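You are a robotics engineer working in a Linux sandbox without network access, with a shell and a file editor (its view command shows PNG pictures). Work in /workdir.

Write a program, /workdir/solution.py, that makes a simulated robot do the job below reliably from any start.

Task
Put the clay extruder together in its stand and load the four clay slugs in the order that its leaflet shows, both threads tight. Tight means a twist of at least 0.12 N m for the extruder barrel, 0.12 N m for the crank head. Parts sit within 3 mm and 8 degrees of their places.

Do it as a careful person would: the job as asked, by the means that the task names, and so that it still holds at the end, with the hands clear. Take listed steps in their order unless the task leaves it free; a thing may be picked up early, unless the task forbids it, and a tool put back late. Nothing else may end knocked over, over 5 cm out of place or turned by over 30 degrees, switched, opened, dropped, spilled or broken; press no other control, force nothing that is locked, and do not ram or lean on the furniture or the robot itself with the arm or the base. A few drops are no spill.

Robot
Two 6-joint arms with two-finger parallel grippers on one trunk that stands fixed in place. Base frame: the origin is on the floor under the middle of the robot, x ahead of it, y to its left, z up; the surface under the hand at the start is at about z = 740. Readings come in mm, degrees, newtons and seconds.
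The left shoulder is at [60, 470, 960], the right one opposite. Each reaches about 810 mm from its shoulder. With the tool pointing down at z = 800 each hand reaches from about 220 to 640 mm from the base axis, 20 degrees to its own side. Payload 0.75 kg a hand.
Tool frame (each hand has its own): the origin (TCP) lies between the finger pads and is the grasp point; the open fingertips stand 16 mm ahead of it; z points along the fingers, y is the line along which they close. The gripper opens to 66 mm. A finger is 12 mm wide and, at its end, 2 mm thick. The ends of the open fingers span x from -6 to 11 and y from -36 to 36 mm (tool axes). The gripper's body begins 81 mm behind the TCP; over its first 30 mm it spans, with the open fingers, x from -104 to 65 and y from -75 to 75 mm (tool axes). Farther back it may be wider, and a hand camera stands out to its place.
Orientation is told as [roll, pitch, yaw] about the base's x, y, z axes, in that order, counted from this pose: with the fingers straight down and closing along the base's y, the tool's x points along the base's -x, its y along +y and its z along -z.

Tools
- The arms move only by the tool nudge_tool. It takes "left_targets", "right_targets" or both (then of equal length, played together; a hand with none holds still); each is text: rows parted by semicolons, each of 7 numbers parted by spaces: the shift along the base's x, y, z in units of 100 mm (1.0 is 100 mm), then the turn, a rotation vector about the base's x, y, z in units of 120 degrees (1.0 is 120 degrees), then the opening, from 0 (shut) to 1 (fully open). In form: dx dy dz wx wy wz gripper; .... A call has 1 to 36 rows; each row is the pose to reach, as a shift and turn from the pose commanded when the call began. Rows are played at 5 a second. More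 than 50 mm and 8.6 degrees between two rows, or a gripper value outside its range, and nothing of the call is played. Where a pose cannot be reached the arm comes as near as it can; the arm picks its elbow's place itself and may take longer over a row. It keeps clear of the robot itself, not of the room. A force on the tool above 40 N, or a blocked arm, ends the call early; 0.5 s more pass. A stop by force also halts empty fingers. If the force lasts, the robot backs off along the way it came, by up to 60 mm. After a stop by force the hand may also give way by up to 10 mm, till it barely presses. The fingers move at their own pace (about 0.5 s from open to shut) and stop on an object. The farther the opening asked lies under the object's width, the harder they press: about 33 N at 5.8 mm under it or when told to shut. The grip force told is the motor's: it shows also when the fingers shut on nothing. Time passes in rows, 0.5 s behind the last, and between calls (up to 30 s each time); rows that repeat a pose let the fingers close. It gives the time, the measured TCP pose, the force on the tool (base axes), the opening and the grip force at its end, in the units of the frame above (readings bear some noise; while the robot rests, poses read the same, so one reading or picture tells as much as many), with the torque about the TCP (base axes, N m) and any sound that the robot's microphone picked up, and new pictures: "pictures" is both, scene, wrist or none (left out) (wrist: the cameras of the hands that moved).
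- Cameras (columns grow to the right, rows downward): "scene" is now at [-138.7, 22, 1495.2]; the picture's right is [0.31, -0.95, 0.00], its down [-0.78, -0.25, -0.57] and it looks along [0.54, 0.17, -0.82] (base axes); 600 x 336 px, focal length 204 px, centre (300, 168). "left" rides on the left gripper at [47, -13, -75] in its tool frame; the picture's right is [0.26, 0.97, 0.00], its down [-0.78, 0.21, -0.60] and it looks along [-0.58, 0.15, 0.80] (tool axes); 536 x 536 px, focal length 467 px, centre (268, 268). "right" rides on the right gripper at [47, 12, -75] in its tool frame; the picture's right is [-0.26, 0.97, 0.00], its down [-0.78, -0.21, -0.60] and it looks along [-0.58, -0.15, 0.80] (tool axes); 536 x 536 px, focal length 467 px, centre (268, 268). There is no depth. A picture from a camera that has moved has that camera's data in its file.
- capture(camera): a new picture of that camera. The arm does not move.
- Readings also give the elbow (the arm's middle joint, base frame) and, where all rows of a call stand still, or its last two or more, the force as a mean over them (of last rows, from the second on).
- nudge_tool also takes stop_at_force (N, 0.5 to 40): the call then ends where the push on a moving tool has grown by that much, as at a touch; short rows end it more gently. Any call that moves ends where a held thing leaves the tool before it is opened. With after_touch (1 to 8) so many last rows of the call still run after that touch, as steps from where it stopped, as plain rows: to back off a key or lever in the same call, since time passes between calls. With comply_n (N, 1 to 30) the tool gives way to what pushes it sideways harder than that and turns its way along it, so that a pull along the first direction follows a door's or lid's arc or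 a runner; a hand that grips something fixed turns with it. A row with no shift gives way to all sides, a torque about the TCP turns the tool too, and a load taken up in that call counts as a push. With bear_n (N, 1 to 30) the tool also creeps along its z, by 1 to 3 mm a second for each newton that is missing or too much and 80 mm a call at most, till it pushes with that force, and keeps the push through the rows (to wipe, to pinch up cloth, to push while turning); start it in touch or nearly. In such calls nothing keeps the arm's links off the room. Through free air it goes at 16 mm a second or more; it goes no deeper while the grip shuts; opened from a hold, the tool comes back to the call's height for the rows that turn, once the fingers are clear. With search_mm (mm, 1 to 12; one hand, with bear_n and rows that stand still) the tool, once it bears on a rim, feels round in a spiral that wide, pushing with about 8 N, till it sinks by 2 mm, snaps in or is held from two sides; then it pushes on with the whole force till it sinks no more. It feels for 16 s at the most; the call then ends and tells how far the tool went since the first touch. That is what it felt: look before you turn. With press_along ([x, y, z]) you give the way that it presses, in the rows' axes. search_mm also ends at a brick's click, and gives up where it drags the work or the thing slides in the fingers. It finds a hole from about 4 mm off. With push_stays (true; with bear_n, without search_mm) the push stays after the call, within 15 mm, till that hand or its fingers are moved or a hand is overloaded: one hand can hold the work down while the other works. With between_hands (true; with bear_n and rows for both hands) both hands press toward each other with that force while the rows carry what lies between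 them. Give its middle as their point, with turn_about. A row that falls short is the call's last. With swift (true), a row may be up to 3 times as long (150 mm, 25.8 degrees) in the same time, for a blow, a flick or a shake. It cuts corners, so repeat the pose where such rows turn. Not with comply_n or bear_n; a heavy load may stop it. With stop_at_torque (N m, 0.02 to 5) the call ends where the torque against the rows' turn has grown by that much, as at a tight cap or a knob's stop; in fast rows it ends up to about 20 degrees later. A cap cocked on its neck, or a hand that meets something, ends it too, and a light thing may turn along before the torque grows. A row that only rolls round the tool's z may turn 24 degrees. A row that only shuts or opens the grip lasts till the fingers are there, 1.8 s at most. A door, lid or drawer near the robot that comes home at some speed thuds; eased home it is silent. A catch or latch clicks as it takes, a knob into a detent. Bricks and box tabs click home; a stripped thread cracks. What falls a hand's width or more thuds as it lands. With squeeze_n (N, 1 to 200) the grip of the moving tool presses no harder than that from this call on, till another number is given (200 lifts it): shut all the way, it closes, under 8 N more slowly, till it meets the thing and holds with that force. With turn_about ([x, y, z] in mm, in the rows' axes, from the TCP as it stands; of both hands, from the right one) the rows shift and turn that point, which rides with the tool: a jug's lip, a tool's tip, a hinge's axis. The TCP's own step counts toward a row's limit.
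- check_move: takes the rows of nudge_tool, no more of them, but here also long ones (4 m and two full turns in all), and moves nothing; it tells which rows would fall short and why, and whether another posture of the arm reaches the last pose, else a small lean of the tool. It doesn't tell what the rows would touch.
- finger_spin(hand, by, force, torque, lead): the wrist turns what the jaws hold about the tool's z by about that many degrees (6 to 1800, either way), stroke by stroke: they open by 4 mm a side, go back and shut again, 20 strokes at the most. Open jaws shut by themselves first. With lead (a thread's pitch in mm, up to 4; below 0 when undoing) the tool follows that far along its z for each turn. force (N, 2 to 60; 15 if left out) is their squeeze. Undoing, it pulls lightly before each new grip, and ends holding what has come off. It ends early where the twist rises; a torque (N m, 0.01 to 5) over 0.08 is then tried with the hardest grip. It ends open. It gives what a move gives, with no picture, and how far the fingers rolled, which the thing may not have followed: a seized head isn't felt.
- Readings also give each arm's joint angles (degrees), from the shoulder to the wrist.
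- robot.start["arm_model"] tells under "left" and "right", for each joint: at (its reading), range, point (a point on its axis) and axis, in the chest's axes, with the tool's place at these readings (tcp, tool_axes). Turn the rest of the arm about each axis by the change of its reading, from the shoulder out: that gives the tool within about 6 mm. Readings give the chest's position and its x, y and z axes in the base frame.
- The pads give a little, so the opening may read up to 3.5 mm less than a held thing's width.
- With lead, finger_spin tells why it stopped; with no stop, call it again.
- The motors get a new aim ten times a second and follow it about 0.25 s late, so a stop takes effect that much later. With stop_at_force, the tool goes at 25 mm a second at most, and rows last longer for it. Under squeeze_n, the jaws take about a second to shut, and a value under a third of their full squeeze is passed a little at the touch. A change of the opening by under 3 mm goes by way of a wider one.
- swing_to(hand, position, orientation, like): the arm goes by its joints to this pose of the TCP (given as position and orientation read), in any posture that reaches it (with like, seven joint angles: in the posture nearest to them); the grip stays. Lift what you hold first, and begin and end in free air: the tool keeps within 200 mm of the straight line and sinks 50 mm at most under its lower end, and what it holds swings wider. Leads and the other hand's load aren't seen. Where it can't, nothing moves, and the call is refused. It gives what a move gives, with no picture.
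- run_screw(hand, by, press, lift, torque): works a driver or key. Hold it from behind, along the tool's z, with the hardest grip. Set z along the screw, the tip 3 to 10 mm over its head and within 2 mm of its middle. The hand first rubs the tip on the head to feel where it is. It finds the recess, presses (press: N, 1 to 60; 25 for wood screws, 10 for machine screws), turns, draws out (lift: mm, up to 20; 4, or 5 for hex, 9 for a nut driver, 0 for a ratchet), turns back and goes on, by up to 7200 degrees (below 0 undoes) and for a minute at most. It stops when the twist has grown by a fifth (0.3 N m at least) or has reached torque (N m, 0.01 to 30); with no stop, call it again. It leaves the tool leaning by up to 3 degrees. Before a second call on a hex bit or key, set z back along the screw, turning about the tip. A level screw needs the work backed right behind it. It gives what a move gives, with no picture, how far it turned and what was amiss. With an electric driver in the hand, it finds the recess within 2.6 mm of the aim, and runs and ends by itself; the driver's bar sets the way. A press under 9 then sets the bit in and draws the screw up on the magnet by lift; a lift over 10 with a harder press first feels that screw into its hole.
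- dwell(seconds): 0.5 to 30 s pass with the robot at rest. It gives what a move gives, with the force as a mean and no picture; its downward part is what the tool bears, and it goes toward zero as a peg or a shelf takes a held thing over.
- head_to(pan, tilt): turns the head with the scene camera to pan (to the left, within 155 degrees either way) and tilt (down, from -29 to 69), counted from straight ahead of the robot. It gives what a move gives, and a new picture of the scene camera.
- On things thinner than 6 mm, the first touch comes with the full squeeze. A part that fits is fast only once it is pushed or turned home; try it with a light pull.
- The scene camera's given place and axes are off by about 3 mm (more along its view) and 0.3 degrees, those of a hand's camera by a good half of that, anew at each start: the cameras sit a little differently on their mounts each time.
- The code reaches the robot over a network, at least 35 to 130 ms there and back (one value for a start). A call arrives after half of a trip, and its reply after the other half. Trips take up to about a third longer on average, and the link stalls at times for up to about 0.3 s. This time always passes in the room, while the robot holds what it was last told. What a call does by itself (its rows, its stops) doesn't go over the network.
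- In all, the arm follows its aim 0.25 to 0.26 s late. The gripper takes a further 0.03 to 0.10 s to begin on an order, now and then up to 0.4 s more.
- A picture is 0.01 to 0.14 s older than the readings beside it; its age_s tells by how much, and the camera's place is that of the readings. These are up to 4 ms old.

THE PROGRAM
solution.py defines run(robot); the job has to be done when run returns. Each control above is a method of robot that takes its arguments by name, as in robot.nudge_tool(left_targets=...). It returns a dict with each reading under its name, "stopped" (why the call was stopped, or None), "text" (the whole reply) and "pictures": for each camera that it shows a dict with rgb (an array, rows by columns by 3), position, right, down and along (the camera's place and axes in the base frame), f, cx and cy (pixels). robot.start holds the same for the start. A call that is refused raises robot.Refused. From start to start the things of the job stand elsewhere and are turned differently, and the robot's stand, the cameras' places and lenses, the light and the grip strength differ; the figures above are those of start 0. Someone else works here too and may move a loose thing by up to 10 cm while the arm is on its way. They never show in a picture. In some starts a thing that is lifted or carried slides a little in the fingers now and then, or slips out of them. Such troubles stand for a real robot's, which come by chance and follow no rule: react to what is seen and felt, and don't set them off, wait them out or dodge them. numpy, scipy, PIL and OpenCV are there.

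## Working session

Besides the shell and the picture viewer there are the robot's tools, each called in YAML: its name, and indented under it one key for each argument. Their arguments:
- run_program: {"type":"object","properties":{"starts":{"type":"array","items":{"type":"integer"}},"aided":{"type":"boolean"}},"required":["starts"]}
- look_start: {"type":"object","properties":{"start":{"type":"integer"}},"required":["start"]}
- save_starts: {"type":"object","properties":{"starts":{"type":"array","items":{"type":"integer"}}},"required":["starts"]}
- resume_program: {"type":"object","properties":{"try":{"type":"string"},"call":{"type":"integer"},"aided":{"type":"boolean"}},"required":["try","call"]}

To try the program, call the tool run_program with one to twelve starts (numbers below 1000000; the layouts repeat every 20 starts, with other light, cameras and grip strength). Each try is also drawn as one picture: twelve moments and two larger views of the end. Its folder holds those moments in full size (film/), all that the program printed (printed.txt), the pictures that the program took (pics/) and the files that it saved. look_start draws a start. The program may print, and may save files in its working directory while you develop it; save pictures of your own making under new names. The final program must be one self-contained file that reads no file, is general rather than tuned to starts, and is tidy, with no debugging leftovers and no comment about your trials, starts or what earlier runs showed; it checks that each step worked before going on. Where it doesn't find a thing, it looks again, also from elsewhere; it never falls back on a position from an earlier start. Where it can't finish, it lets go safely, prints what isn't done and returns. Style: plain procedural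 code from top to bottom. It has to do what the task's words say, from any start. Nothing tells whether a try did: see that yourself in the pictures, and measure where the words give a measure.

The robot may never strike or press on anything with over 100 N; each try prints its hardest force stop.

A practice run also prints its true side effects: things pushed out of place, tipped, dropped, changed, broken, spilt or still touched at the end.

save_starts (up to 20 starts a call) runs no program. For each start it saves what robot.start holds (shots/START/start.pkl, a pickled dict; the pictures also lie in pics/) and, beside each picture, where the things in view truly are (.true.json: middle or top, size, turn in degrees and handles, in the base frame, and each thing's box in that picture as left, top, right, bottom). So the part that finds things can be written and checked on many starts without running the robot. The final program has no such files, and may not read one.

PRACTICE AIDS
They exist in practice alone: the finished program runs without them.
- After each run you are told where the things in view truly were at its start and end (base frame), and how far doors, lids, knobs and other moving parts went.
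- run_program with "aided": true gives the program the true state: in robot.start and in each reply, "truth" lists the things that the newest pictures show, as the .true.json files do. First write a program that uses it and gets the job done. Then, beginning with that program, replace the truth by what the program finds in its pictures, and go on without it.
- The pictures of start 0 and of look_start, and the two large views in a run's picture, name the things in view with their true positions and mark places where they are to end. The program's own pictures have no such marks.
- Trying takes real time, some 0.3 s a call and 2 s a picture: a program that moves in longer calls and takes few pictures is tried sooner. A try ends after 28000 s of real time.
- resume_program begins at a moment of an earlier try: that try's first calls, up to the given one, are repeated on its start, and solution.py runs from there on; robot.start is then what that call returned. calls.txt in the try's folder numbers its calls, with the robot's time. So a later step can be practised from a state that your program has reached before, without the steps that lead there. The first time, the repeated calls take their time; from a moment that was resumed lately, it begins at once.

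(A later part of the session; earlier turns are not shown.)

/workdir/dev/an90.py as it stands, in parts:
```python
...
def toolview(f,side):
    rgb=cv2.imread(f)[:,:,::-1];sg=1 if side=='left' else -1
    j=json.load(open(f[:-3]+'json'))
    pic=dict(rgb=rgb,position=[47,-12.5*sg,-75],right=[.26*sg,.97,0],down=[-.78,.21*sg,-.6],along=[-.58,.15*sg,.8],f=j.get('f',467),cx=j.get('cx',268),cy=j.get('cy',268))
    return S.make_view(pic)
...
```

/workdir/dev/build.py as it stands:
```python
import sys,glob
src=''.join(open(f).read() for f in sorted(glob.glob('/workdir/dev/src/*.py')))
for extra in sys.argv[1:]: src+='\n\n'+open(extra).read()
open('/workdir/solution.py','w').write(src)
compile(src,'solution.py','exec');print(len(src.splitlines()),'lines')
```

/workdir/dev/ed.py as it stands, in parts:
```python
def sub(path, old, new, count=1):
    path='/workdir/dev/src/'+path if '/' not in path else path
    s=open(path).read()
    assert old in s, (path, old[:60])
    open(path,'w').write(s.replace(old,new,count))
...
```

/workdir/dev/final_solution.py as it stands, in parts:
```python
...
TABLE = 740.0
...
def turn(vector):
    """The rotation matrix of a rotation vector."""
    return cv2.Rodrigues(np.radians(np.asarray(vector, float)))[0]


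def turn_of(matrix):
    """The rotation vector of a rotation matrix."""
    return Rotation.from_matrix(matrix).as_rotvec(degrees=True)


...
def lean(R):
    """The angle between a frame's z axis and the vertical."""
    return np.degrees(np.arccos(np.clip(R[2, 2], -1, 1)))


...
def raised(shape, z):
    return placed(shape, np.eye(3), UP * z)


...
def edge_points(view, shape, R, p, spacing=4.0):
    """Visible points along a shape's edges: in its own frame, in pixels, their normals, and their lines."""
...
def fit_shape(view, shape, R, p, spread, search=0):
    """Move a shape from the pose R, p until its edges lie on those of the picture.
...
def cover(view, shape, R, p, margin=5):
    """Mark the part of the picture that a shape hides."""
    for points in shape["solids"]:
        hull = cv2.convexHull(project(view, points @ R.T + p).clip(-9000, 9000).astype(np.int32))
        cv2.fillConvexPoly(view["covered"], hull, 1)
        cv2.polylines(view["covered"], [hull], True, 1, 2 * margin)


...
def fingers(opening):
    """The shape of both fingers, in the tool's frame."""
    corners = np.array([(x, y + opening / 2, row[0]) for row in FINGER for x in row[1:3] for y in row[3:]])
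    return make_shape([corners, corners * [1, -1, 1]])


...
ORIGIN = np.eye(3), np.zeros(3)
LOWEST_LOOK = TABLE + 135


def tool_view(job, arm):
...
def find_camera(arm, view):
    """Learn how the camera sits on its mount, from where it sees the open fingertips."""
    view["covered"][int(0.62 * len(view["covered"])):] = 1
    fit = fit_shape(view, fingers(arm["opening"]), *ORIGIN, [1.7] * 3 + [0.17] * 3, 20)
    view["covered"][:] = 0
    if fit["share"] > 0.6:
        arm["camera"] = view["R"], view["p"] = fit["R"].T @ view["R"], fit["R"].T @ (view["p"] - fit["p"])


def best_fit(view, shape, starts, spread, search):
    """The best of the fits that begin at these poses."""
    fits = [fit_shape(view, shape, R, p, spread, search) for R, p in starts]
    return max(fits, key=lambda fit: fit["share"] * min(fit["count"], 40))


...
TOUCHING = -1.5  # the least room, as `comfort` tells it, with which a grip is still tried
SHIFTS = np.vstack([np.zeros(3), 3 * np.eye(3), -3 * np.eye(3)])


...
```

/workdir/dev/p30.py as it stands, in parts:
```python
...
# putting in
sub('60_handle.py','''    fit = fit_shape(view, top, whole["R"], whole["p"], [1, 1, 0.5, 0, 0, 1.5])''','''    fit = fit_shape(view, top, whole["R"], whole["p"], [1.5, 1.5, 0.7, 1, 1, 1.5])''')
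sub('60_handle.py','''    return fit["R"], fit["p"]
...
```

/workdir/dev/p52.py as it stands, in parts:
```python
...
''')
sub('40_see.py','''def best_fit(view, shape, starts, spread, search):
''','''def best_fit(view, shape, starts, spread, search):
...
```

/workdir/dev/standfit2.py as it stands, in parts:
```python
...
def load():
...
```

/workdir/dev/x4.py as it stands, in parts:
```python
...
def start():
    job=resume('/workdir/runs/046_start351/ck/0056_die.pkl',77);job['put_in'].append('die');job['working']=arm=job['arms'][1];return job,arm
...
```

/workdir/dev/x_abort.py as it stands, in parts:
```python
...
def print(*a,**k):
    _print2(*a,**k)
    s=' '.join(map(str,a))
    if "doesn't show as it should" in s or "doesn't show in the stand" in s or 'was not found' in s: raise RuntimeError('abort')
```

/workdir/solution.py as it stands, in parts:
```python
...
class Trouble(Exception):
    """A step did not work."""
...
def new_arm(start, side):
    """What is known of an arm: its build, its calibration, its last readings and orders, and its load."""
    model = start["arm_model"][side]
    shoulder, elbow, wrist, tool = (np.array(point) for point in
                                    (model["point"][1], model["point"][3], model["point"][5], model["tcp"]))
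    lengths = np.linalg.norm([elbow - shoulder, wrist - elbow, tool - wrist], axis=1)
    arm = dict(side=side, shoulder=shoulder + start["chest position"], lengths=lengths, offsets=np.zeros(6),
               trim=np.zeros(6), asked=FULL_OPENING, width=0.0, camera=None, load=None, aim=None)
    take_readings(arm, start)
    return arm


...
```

View /workdir/view/tmp.png

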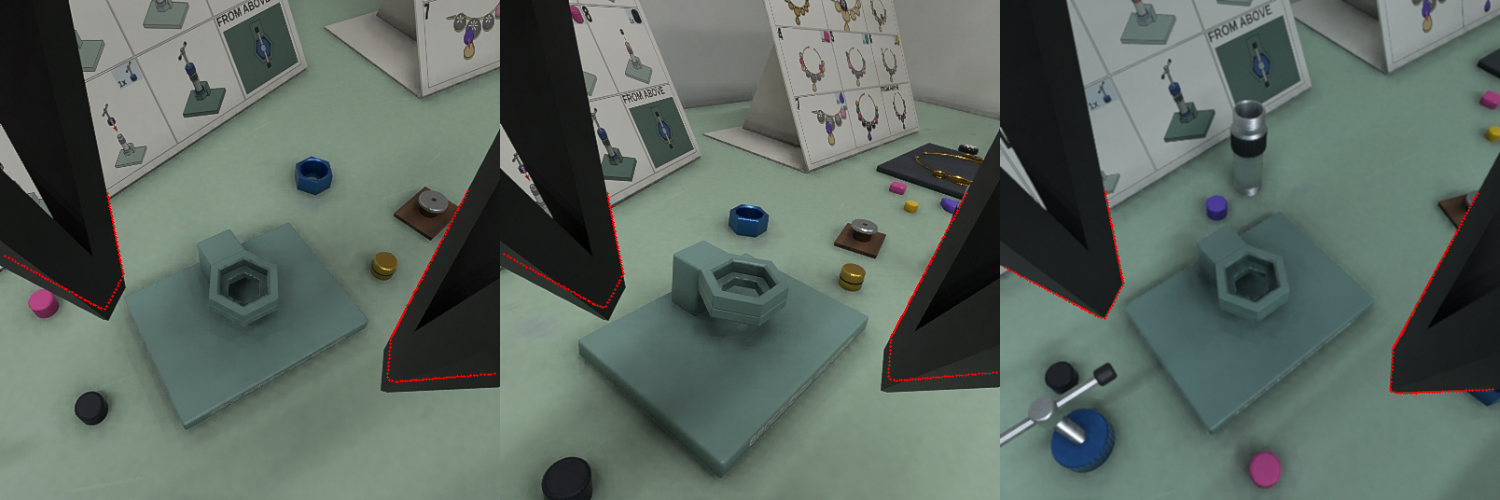

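View /workdir/view/tmp2.png

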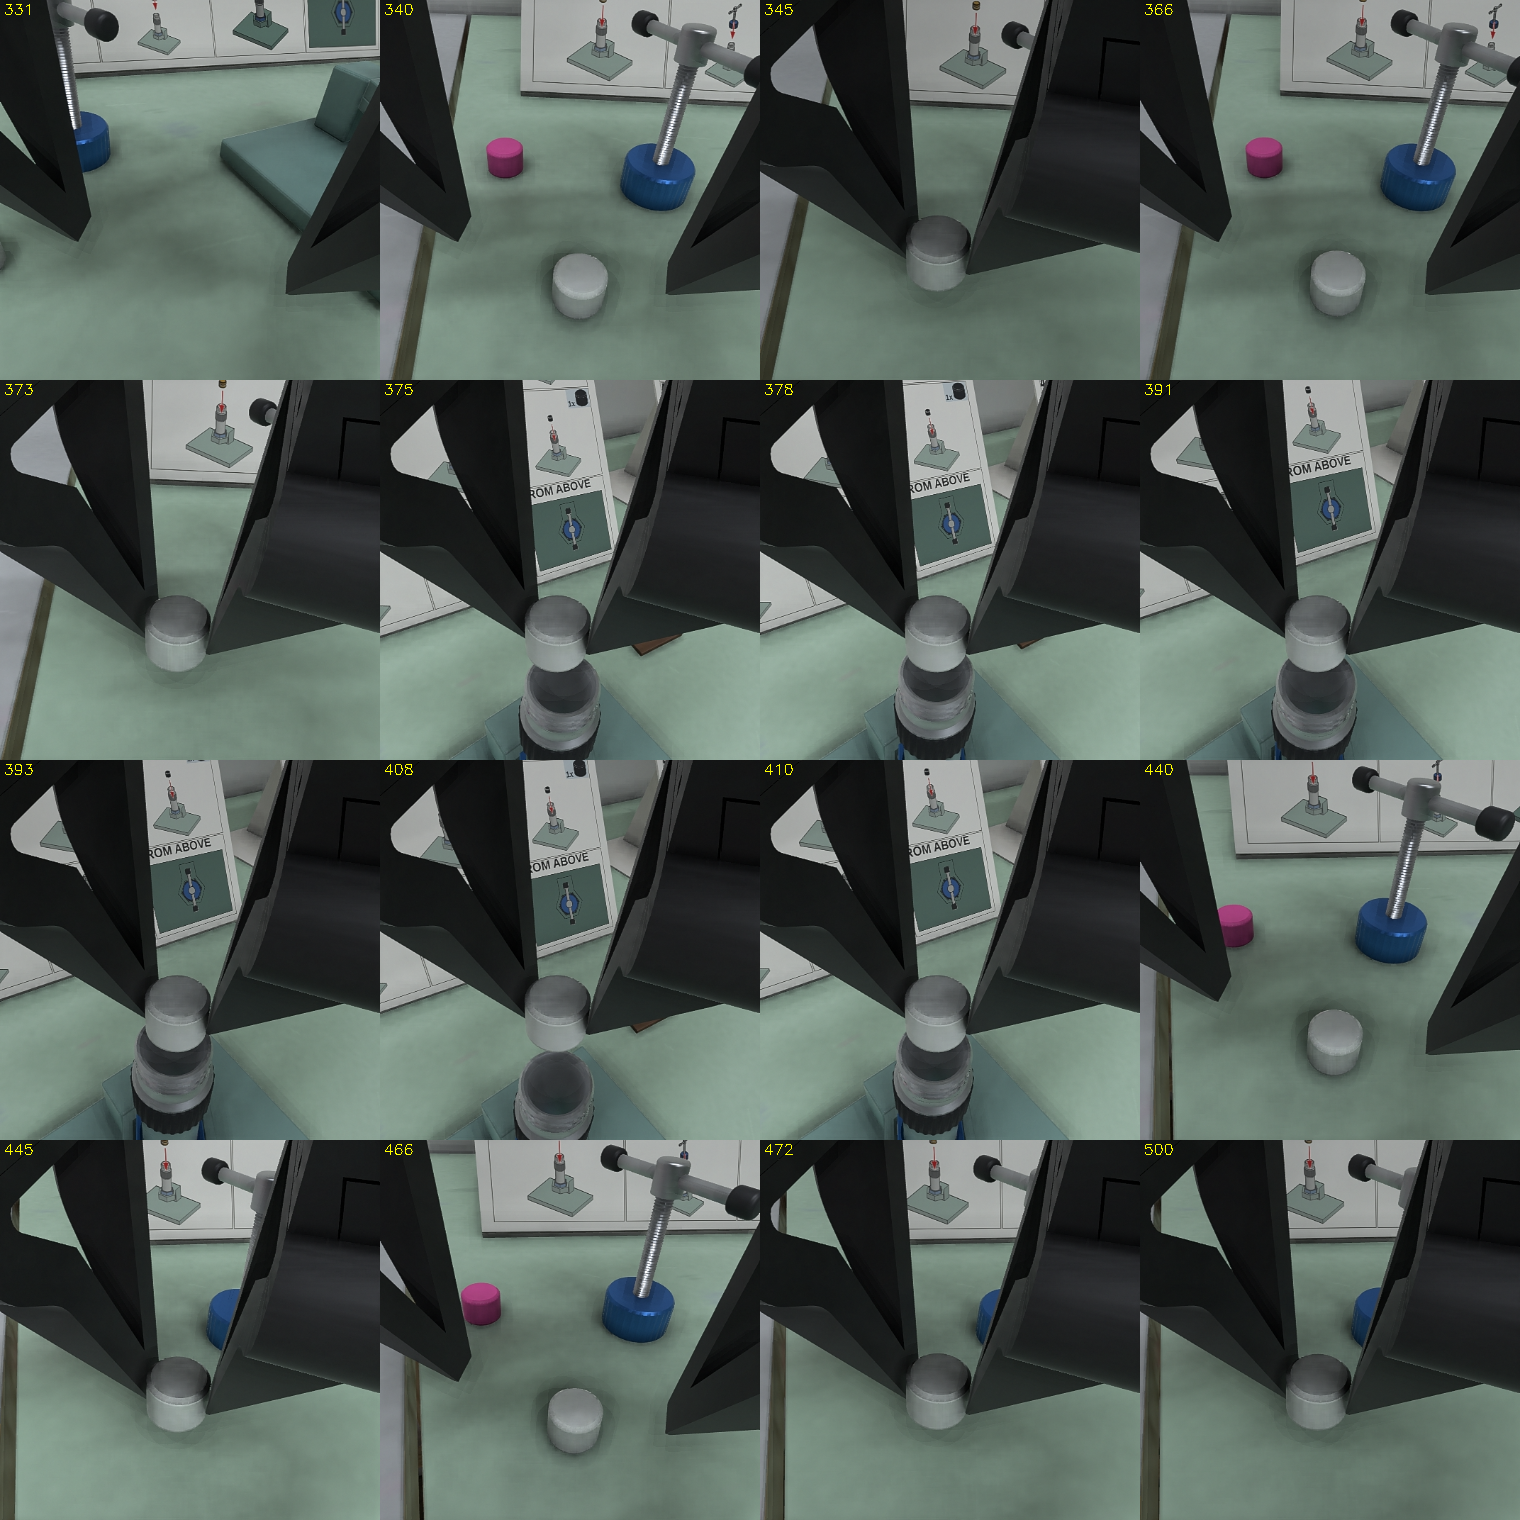

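```bash
cd /workdir; cat > dev/an91.py <<'EOF'
import sys,glob,time,numpy as np
sys.path.insert(0,'/workdir/dev');import final_solution as S;from an90 import toolview
np.set_printoptions(precision=2,suppress=True,linewidth=200)
SH=np.vstack([np.zeros(3),3*np.eye(3),-3*np.eye(3)])
for d in sorted(glob.glob('runs/05[56]_start*')):
  for side in ('left','right'):
    fs=sorted(glob.glob(d+'/pics/*%s.png'%side))[1:2]
    for f in fs:
        v=toolview(f,side);v['covered'][int(.62*536):]=1
        a=S.fit_shape(v,S.fingers(66),*S.ORIGIN,[1.7]*3+[.17]*3,20)
        t=time.time()
        fits=[S.fit_shape(v,S.fingers(66),np.eye(3),s,[1.7]*3+[.17]*3,sr) for s in SH for sr in (20,)]
        f0=[S.fit_shape(v,S.fingers(66),np.eye(3),s,[1.7]*3+[.17]*3,0) for s in SH]
        b=max(fits,key=lambda f:f['share']);c=max(f0,key=lambda f:f['share'])
        print(d[-3:],side,'one %.2f'%a['share'],a['p'],'| s20 %.2f'%b['share'],b['p'],'| s0 %.2f'%c['share'],c['p'],' '.join('%.2f'%x['share'] for x in f0))
EOF
timeout 100 python3 dev/an91.py
```

```text
383 left one 0.73 [ 2.71 -2.11 -1.96] | s20 1.00 [ 3.19 -1.8  -3.42] | s0 0.53 [ 2.79 -1.36 -2.48] 0.32 0.53 0.23 0.42 0.14 0.49 0.27
383 right one 0.98 [-1.92 -2.04  3.03] | s20 0.98 [-1.92 -2.04  3.06] | s0 0.83 [ 0.49  1.02 -4.76] 0.65 0.52 0.29 0.65 0.28 0.76 0.83
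393 left one 1.00 [0.74 0.5  2.49] | s20 1.00 [0.74 0.5  2.49] | s0 1.00 [0.74 0.5  2.49] 1.00 1.00 0.55 1.00 0.45 0.51 0.58
393 right one 1.00 [-0.19 -0.37 -0.84] | s20 1.00 [-0.19 -0.37 -0.84] | s0 1.00 [-0.19 -0.37 -0.84] 1.00 0.62 0.46 1.00 0.48 0.65 0.99
401 left one 1.00 [-0.55  2.11  4.47] | s20 1.00 [-0.55  2.11  4.47] | s0 1.00 [-0.55  2.11  4.47] 0.67 0.67 1.00 0.79 0.42 0.26 0.66
401 right one 0.98 [-0.96 -0.03  1.19] | s20 0.98 [-0.96 -0.03  1.19] | s0 0.98 [-0.96 -0.03  1.19] 0.98 0.42 0.48 0.98 0.56 0.77 0.98
403 left one 1.00 [ 1.17  1.08 -0.37] | s20 1.00 [ 1.17  1.08 -0.37] | s0 1.00 [ 1.17  1.08 -0.37] 1.00 1.00 0.63 1.00 0.43 0.49 0.59
403 right one 0.97 [-1.14 -0.11  0.85] | s20 0.98 [-1.14 -0.11  0.86] | s0 0.98 [-1.13 -0.11  0.84] 0.97 0.13 0.51 0.98 0.55 0.53 0.98
405 left one 1.00 [-0.33  1.45  0.33] | s20 1.00 [-0.33  1.45  0.33] | s0 1.00 [-0.33  1.45  0.33] 1.00 0.67 1.00 1.00 0.46 0.50 1.00
405 right one 1.00 [ 2.69 -0.34 -0.25] | s20 1.00 [ 2.69 -0.34 -0.25] | s0 1.00 [ 2.69 -0.34 -0.25] 0.49 1.00 0.13 0.53 0.18 0.29 0.60
407 left one 1.00 [ 2.26 -1.41 -1.03] | s20 1.00 [ 2.26 -1.41 -1.03] | s0 1.00 [ 2.26 -1.41 -1.03] 0.31 1.00 0.25 0.65 0.30 0.71 0.41
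407 right one 1.00 [ 1.34  0.54 -1.15] | s20 1.00 [ 1.34  0.54 -1.14] | s0 1.00 [ 1.35  0.54 -1.15] 1.00 1.00 0.22 1.00 0.17 0.23 0.59
409 left one 1.00 [ 1.35 -0.89  0.89] | s20 1.00 [ 1.35 -0.89  0.89] | s0 1.00 [ 1.36 -0.89  0.89] 1.00 1.00 0.26 1.00 0.32 0.68 0.68
409 right one 1.00 [-0.23 -0.61  0.23] | s20 1.00 [-0.23 -0.61  0.23] | s0 1.00 [-0.23 -0.61  0.23] 1.00 0.56 0.48 1.00 0.48 0.68 1.00
411 left one 0.98 [ 0.37 -0.18  0.07] | s20 0.99 [ 0.36 -0.18  0.09] | s0 0.99 [ 0.36 -0.18  0.09] 0.98 0.94 0.34 0.99 0.58 0.59 0.99
411 right one 1.00 [1.64 2.91 0.44] | s20 1.00 [1.64 2.91 0.44] | s0 0.67 [0.52 1.48 4.1 ] 0.62 0.26 0.58 0.67 0.29 0.22 0.16
413 left one 1.00 [-2.71 -0.15  2.48] | s20 1.00 [-2.72 -0.15  2.51] | s0 1.00 [-2.71 -0.15  2.5 ] 1.00 0.09 0.35 0.81 1.00 0.81 0.79
413 right one 1.00 [ 2.06  0.52 -1.22] | s20 1.00 [ 2.07  0.52 -1.25] | s0 1.00 [ 2.06  0.52 -1.23] 1.00 1.00 0.77 1.00 0.20 0.41 0.61
415 left one 1.00 [-0.92 -1.24  0.16] | s20 1.00 [-0.92 -1.24  0.16] | s0 1.00 [-0.92 -1.24  0.16] 1.00 0.37 0.17 1.00 0.56 0.93 0.79
415 right one 1.00 [ 0.08  1.78 -0.99] | s20 1.00 [ 0.08  1.78 -0.99] | s0 1.00 [ 0.08  1.78 -0.98] 1.00 0.38 1.00 0.60 0.29 0.30 1.00
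417 left one 1.00 [ 1.02 -0.29  0.8 ] | s20 1.00 [ 1.03 -0.29  0.79] | s0 1.00 [ 1.03 -0.29  0.79] 1.00 1.00 0.23 0.99 0.19 0.23 0.60
417 right one 1.00 [0.28 1.14 0.7 ] | s20 1.00 [0.28 1.14 0.7 ] | s0 1.00 [0.28 1.14 0.7 ] 1.00 0.42 0.60 1.00 0.30 0.25 1.00
419 left one 0.58 [-1.18  0.59  0.41] | s20 1.00 [-0.38  0.75  5.17] | s0 1.00 [-0.37  0.76  5.15] 1.00 0.62 0.31 1.00 0.57 0.56 0.57
```

```bash
cd /workdir/dev; cat > p61.py <<'EOF'
from ed import *
sub('60_handle.py','SHIFTS = np.vstack([np.zeros(3), 3 * np.eye(3), -3 * np.eye(3)])\n','')
sub('40_see.py','LOWEST_LOOK = TABLE + 135\n','LOWEST_LOOK = TABLE + 135\nSHIFTS = np.vstack([np.zeros(3), 3 * np.eye(3), -3 * np.eye(3)])\n')
sub('40_see.py','''    fit = fit_shape(view, fingers(arm["opening"]), *ORIGIN, [1.7] * 3 + [0.17] * 3, 20)
''','''    fit = best_fit(view, fingers(arm["opening"]), [(np.eye(3), shift) for shift in SHIFTS], [1.7] * 3 + [0.17] * 3, 20)
''')
EOF
python3 p61.py; cd ..; python3 dev/build.py; awk 'length>120' solution.py; diff solution.py dev/final_solution.py
cat > dev/an92.py <<'EOF'
import sys,glob,json,cv2,numpy as np
sys.path.insert(0,'/workdir/dev');import final_solution as S;from an90 import toolview
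np.set_printoptions(precision=1,suppress=True,linewidth=200)
d='runs/056_start401/pics/'
v=toolview(sorted(glob.glob(d+'*left.png'))[1],'left');R0=v['R'].copy();arm=dict(opening=66.,camera=None);S.find_camera(arm,v)
T=[]
for n in (345,373,375,378,445,472):
    f=d+'%d_left.png'%n;v=toolview(f,'left');j=json.load(open(f[:-3]+'json'));Rc=np.array([j['right'],j['down'],j['along']]).T;Rt=Rc@R0.T
    v['R'],v['p']=arm['camera'];S.cover(v,S.fingers(17),*S.ORIGIN)
    shape=S.raised(S.SLUG,-8);down=-Rt[2]*[1,0,1];out=[]
    for sw in (0,-6,6):
      for sl in (0,-3,3):
        fit=S.fit_shape(v,shape,S.turn([0,sw,0])@Rt.T,np.array([3,0,16.])+sl*down,[2.5,.4,2.5,.7,3,.7],10);out.append(fit)
    b=max(out,key=lambda f:f['share']*min(f['count'],40))
    print(n,'tilt %.0f'%S.lean(Rt@S.DOWN),'best %.2f'%b['share'],b['count'],b['p'],'swing',S.turn_of(b['R']@Rt),[('%.2f'%f['share'],round(S.turn_of(f['R']@Rt)[1])) for f in out])
    im=cv2.imread(f);uv=S.edge_points(v,shape,b['R'],b['p'])[1];c=uv.mean(0).astype(int);o=cv2.resize(im[c[1]-80:c[1]+80,c[0]-80:c[0]+80],None,fx=3,fy=3,interpolation=cv2.INTER_CUBIC)
    for u in uv: cv2.circle(o,tuple(int(x) for x in (u-c+80.5)*3),2,(0,0,255),-1)
    T.append(o[::-1,::-1])
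cv2.imwrite('view/tmp.png',np.vstack([np.hstack(T[:3]),np.hstack(T[3:])]))
EOF
timeout 60 python3 dev/an92.py; grep -n "head_to" runs/056_start401/calls.txt | tail -8
```

```text
1830 lines
792d791
< SHIFTS = np.vstack([np.zeros(3), 3 * np.eye(3), -3 * np.eye(3)])
810c809
<     fit = best_fit(view, fingers(arm["opening"]), [(np.eye(3), shift) for shift in SHIFTS], [1.7] * 3 + [0.17] * 3, 20)
---
>     fit = fit_shape(view, fingers(arm["opening"]), *ORIGIN, [1.7] * 3 + [0.17] * 3, 20)
1172a1172
> SHIFTS = np.vstack([np.zeros(3), 3 * np.eye(3), -3 * np.eye(3)])
345 tilt 18 best 0.93 83 [ 5.4  0.1 10.8] swing [-0.6 -4.9  0.2] [('0.92', 4), ('0.93', -5), ('0.93', -5), ('0.93', -5), ('0.93', -5), ('0.93', -5), ('0.92', 5), ('0.91', 5), ('0.34', 4)]
373 tilt 17 best 0.94 86 [6.  0.2 9.3] swing [-0.   4.5  0. ] [('0.94', 4), ('0.92', -4), ('0.84', -5), ('0.91', -5), ('0.93', -5), ('0.84', -5), ('0.91', 5), ('0.94', 5), ('0.55', 0)]
375 tilt 17 best 0.93 84 [6.2 0.  9.6] swing [-0.3 -4.8  0.1] [('0.87', -1), ('0.92', -3), ('0.88', -3), ('0.91', -5), ('0.91', -5), ('0.93', -5), ('0.88', 6), ('0.88', 6), ('0.91', -3)]
378 tilt 16 best 0.91 86 [6.4 0.1 9. ] swing [-0.5 -2.4  0.1] [('0.91', -2), ('0.91', -2), ('0.85', -3), ('0.87', -4), ('0.85', -4), ('0.79', -5), ('0.90', 7), ('0.91', 7), ('0.81', -2)]
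445 tilt 17 best 0.93 84 [ 5.4  0.1 11.5] swing [-0.3 -3.8  0.1] [('0.91', 5), ('0.93', -3), ('0.93', -4), ('0.90', -5), ('0.91', -5), ('0.92', -6), ('0.91', 5), ('0.91', 5), ('0.90', 5)]
472 tilt 17 best 0.95 85 [5.4 0.2 9.1] swing [-0.1  5.   0. ] [('0.94', 5), ('0.93', -4), ('0.94', -4), ('0.94', -5), ('0.94', -5), ('0.94', -5), ('0.94', 5), ('0.95', 5), ('0.31', 5)]
90:90 213.4 s head_to
256:256 490.0 s head_to
285:285 549.7 s head_to
294:294 570.4 s head_to
319:319 621.3 s head_to
390:390 754.9 s head_to
415:415 805.1 s head_to
441:441 858.0 s head_to
```

View /workdir/view/tmp.png

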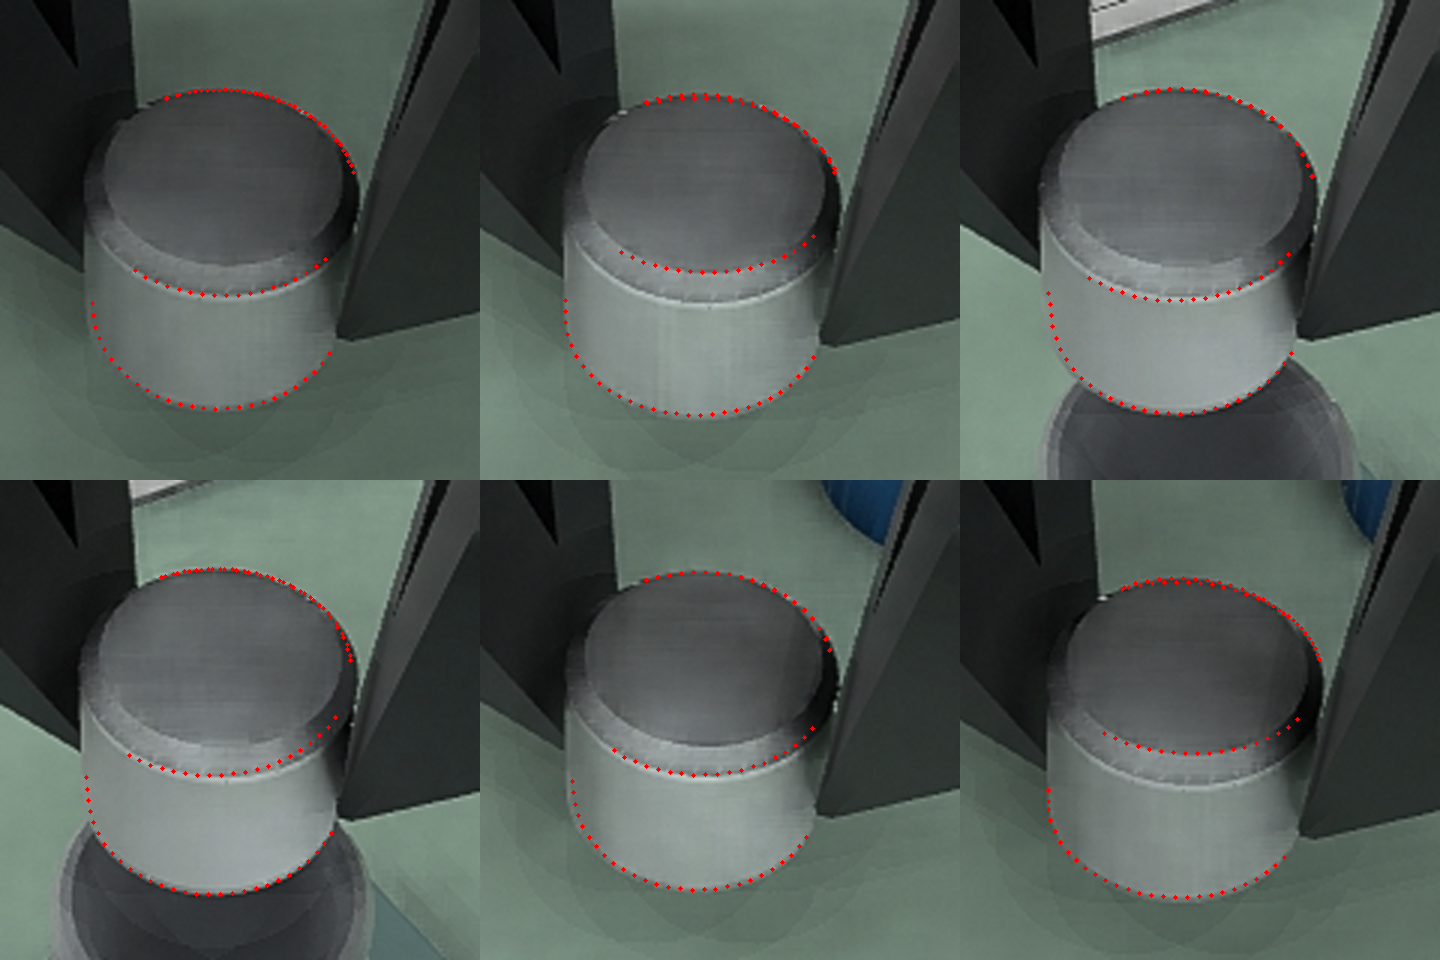

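```bash
cd /workdir; cp solution.py dev/final_p61.py; cat > dev/x_short.py <<'EOF'
import pickle,glob
_add_part=add_part
def add_part(job,name):
    if name=='barrel': raise Trouble('short test ends here')
    _add_part(job,name);print('done',name,job['working']['side'])
_new_arm=new_arm
def new_arm(start,side):
    if 'arm_model' not in start: start=dict(start,arm_model=MODEL)
    return _new_arm(start,side)
EOF
python3 - <<'EOF'
import pickle,glob,numpy as np,json
m=pickle.load(open(sorted(glob.glob('/workdir/shots/*/start.pkl'))[0],'rb'))['arm_model']
open('/workdir/dev/x_short.py','a').write('MODEL='+repr(json.loads(json.dumps(m,default=lambda a:np.asarray(a).tolist())))+'\n')
EOF
python3 dev/build.py dev/x_short.py
```

```text
1842 lines
```

resume_program:
  try: "056_start419"
  call: 2

```text
start 419: the program ran to its end; ended at 208 s after 87 calls; force stops 0; side effects: none; picture: runs/057_start419/film.png
truly, at the start (base frame, mm): extruder nozzle middle [519.0, -44.0, 749.0], turned -85.0 degrees; die disc middle [434.0, -112.0, 757.0], turned -77.0 degrees; purple clay slug middle [334.0, 310.0, 747.0], turned 129.0 degrees; white clay slug middle [263.0, -100.0, 747.0], turned -15.0 degrees; pink clay slug middle [507.0, 215.0, 747.0], turned 25.0 degrees; black clay slug middle [412.0, 207.0, 747.0], turned -100.0 degrees; brass piston middle [405.0, -34.0, 748.0], turned 134.0 degrees; extruder barrel middle [349.0, -110.0, 783.0], turned -124.0 degrees; crank head middle [414.0, 312.0, 779.0], turned 146.0 degrees; extruder stand middle [425.0, 85.0, 765.0], turned -90.0 degrees; die rest middle [434.0, -112.0, 747.0], turned -77.0 degrees; label middle [393.0, 423.0, 802.0], turned -90.0 degrees; label stand middle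 [395.0, 423.0, 771.0], turned -90.0 degrees; small daisy stone middle [330.0, -282.0, 745.0], turned -70.0 degrees; purple teardrop stone middle [398.0, -284.0, 745.0], turned -115.0 degrees; square pink stone middle [465.0, -282.0, 745.0], turned -80.0 degrees
truly, at the end (base frame, mm): extruder nozzle middle [425.0, 85.0, 791.0], turned -90.0 degrees; purple clay slug middle [334.0, 310.0, 747.0], turned 129.0 degrees; white clay slug middle [263.0, -100.0, 747.0], turned -15.0 degrees; pink clay slug middle [507.0, 215.0, 747.0], turned 25.0 degrees; black clay slug middle [412.0, 207.0, 747.0], turned -100.0 degrees; extruder barrel middle [349.0, -110.0, 783.0], turned -124.0 degrees; crank head middle [414.0, 312.0, 779.0], turned 146.0 degrees; label middle [393.0, 423.0, 802.0], turned -90.0 degrees; label stand middle [395.0, 423.0, 771.0], turned -90.0 degrees; brass necklace middle [394.0, -440.0, 753.0], turned -90.0 degrees; pink mailer right inner wall middle [343.0, 513.0, 741.0], turned to -0.0 degrees (shut 90.0, open 0.0); setting pad middle [395.0, -440.0, 745.0], turned -90.0 degrees; pink mailer right outer wall middle [343.0, 575.0, 741.0], turned to -0.0 degrees (shut 90.0, open 0.0); pink mailer right front ear middle [265.0, 584.0, 741.0], turned to -0.0 degrees (shut 90.0, open 0.0); pink mailer right back ear middle [421.0, 584.0, 741.0], turned to 0.0 degrees (shut 90.0, open 0.0); small daisy stone middle [330.0, -282.0, 745.0], turned -70.0 degrees
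truly, parts that move: pink mailer right inner wall turns from 90 (shut) to 0 (open) degrees: -0 at the start, -0 to -0 on the way, -0 at the end; pink mailer right wall top turns from 90 (shut) to 0 (open) degrees: -0 at the start, -0 to -0 on the way, -0 at the end; pink mailer right outer wall turns from 90 (shut) to 0 (open) degrees: -0 at the start, -0 to -0 on the way, -0 at the end; pink mailer right front ear turns from 90 (shut) to 0 (open) degrees: -0 at the start, -0 to -0 on the way, -0 at the end; pink mailer right back ear turns from 90 (shut) to 0 (open) degrees: 0 at the start, 0 to 0 on the way, 0 at the end; pink mailer right lid wing turns from 90 (shut) to 0 (open) degrees: 0 at the start, 0 to 0 on the way, 0 at the end
done nozzle right
done die right
Stopped, because short test ends here. Not done: the barrel, the purple slug, the white slug, the pink slug, the black slug, the piston, the crank.
```

```bash
cd /workdir; python3 dev/build.py; cmp solution.py dev/final_p61.py && python3 -m py_compile solution.py && echo clean; grep -c "pickle\|short test" solution.py; sync
```

```text
1830 lines
clean
0
```

View /workdir/runs/056_start417/film.png

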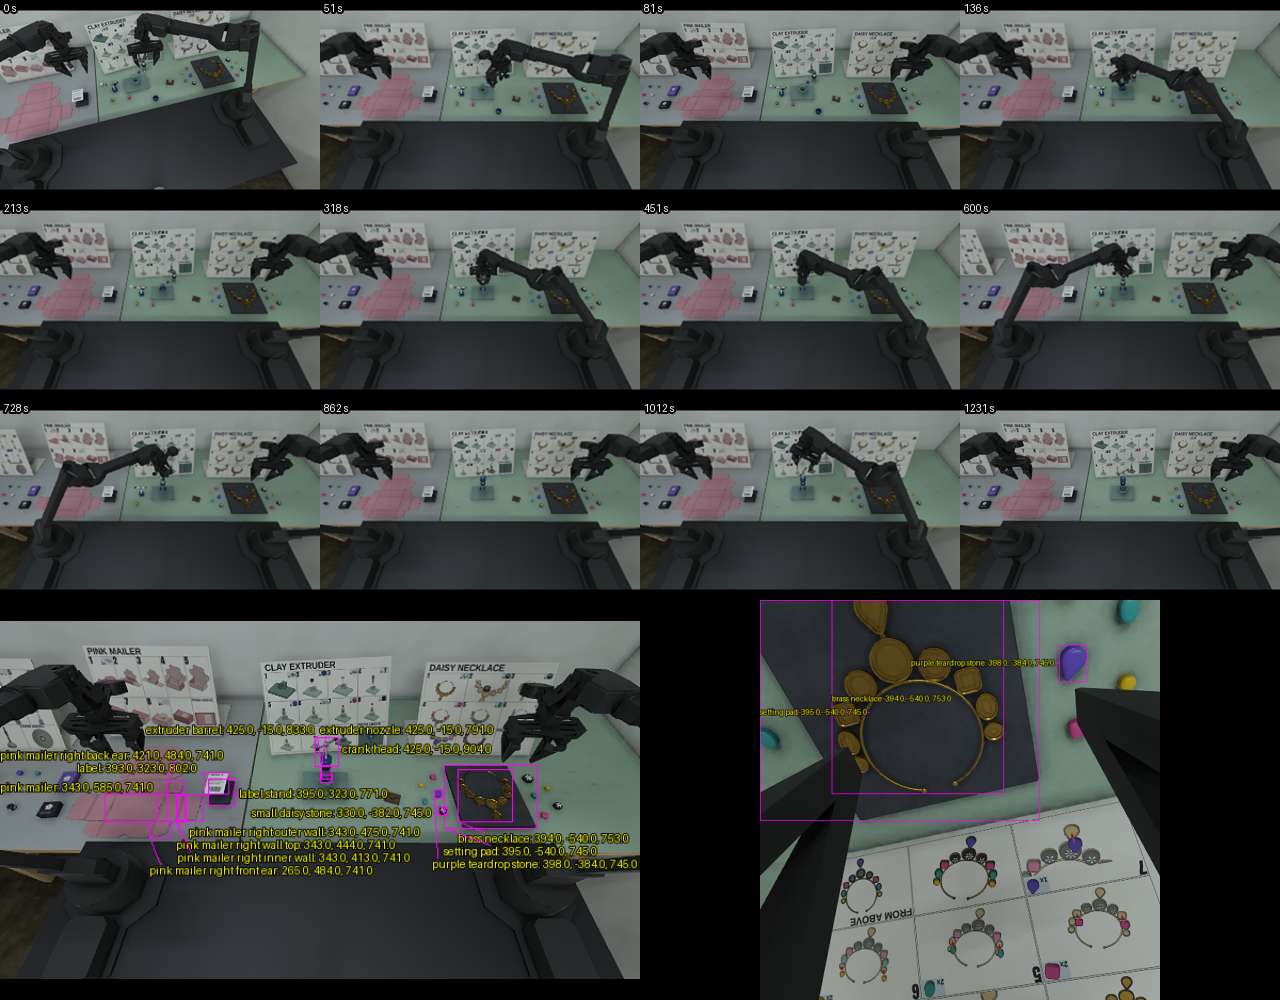

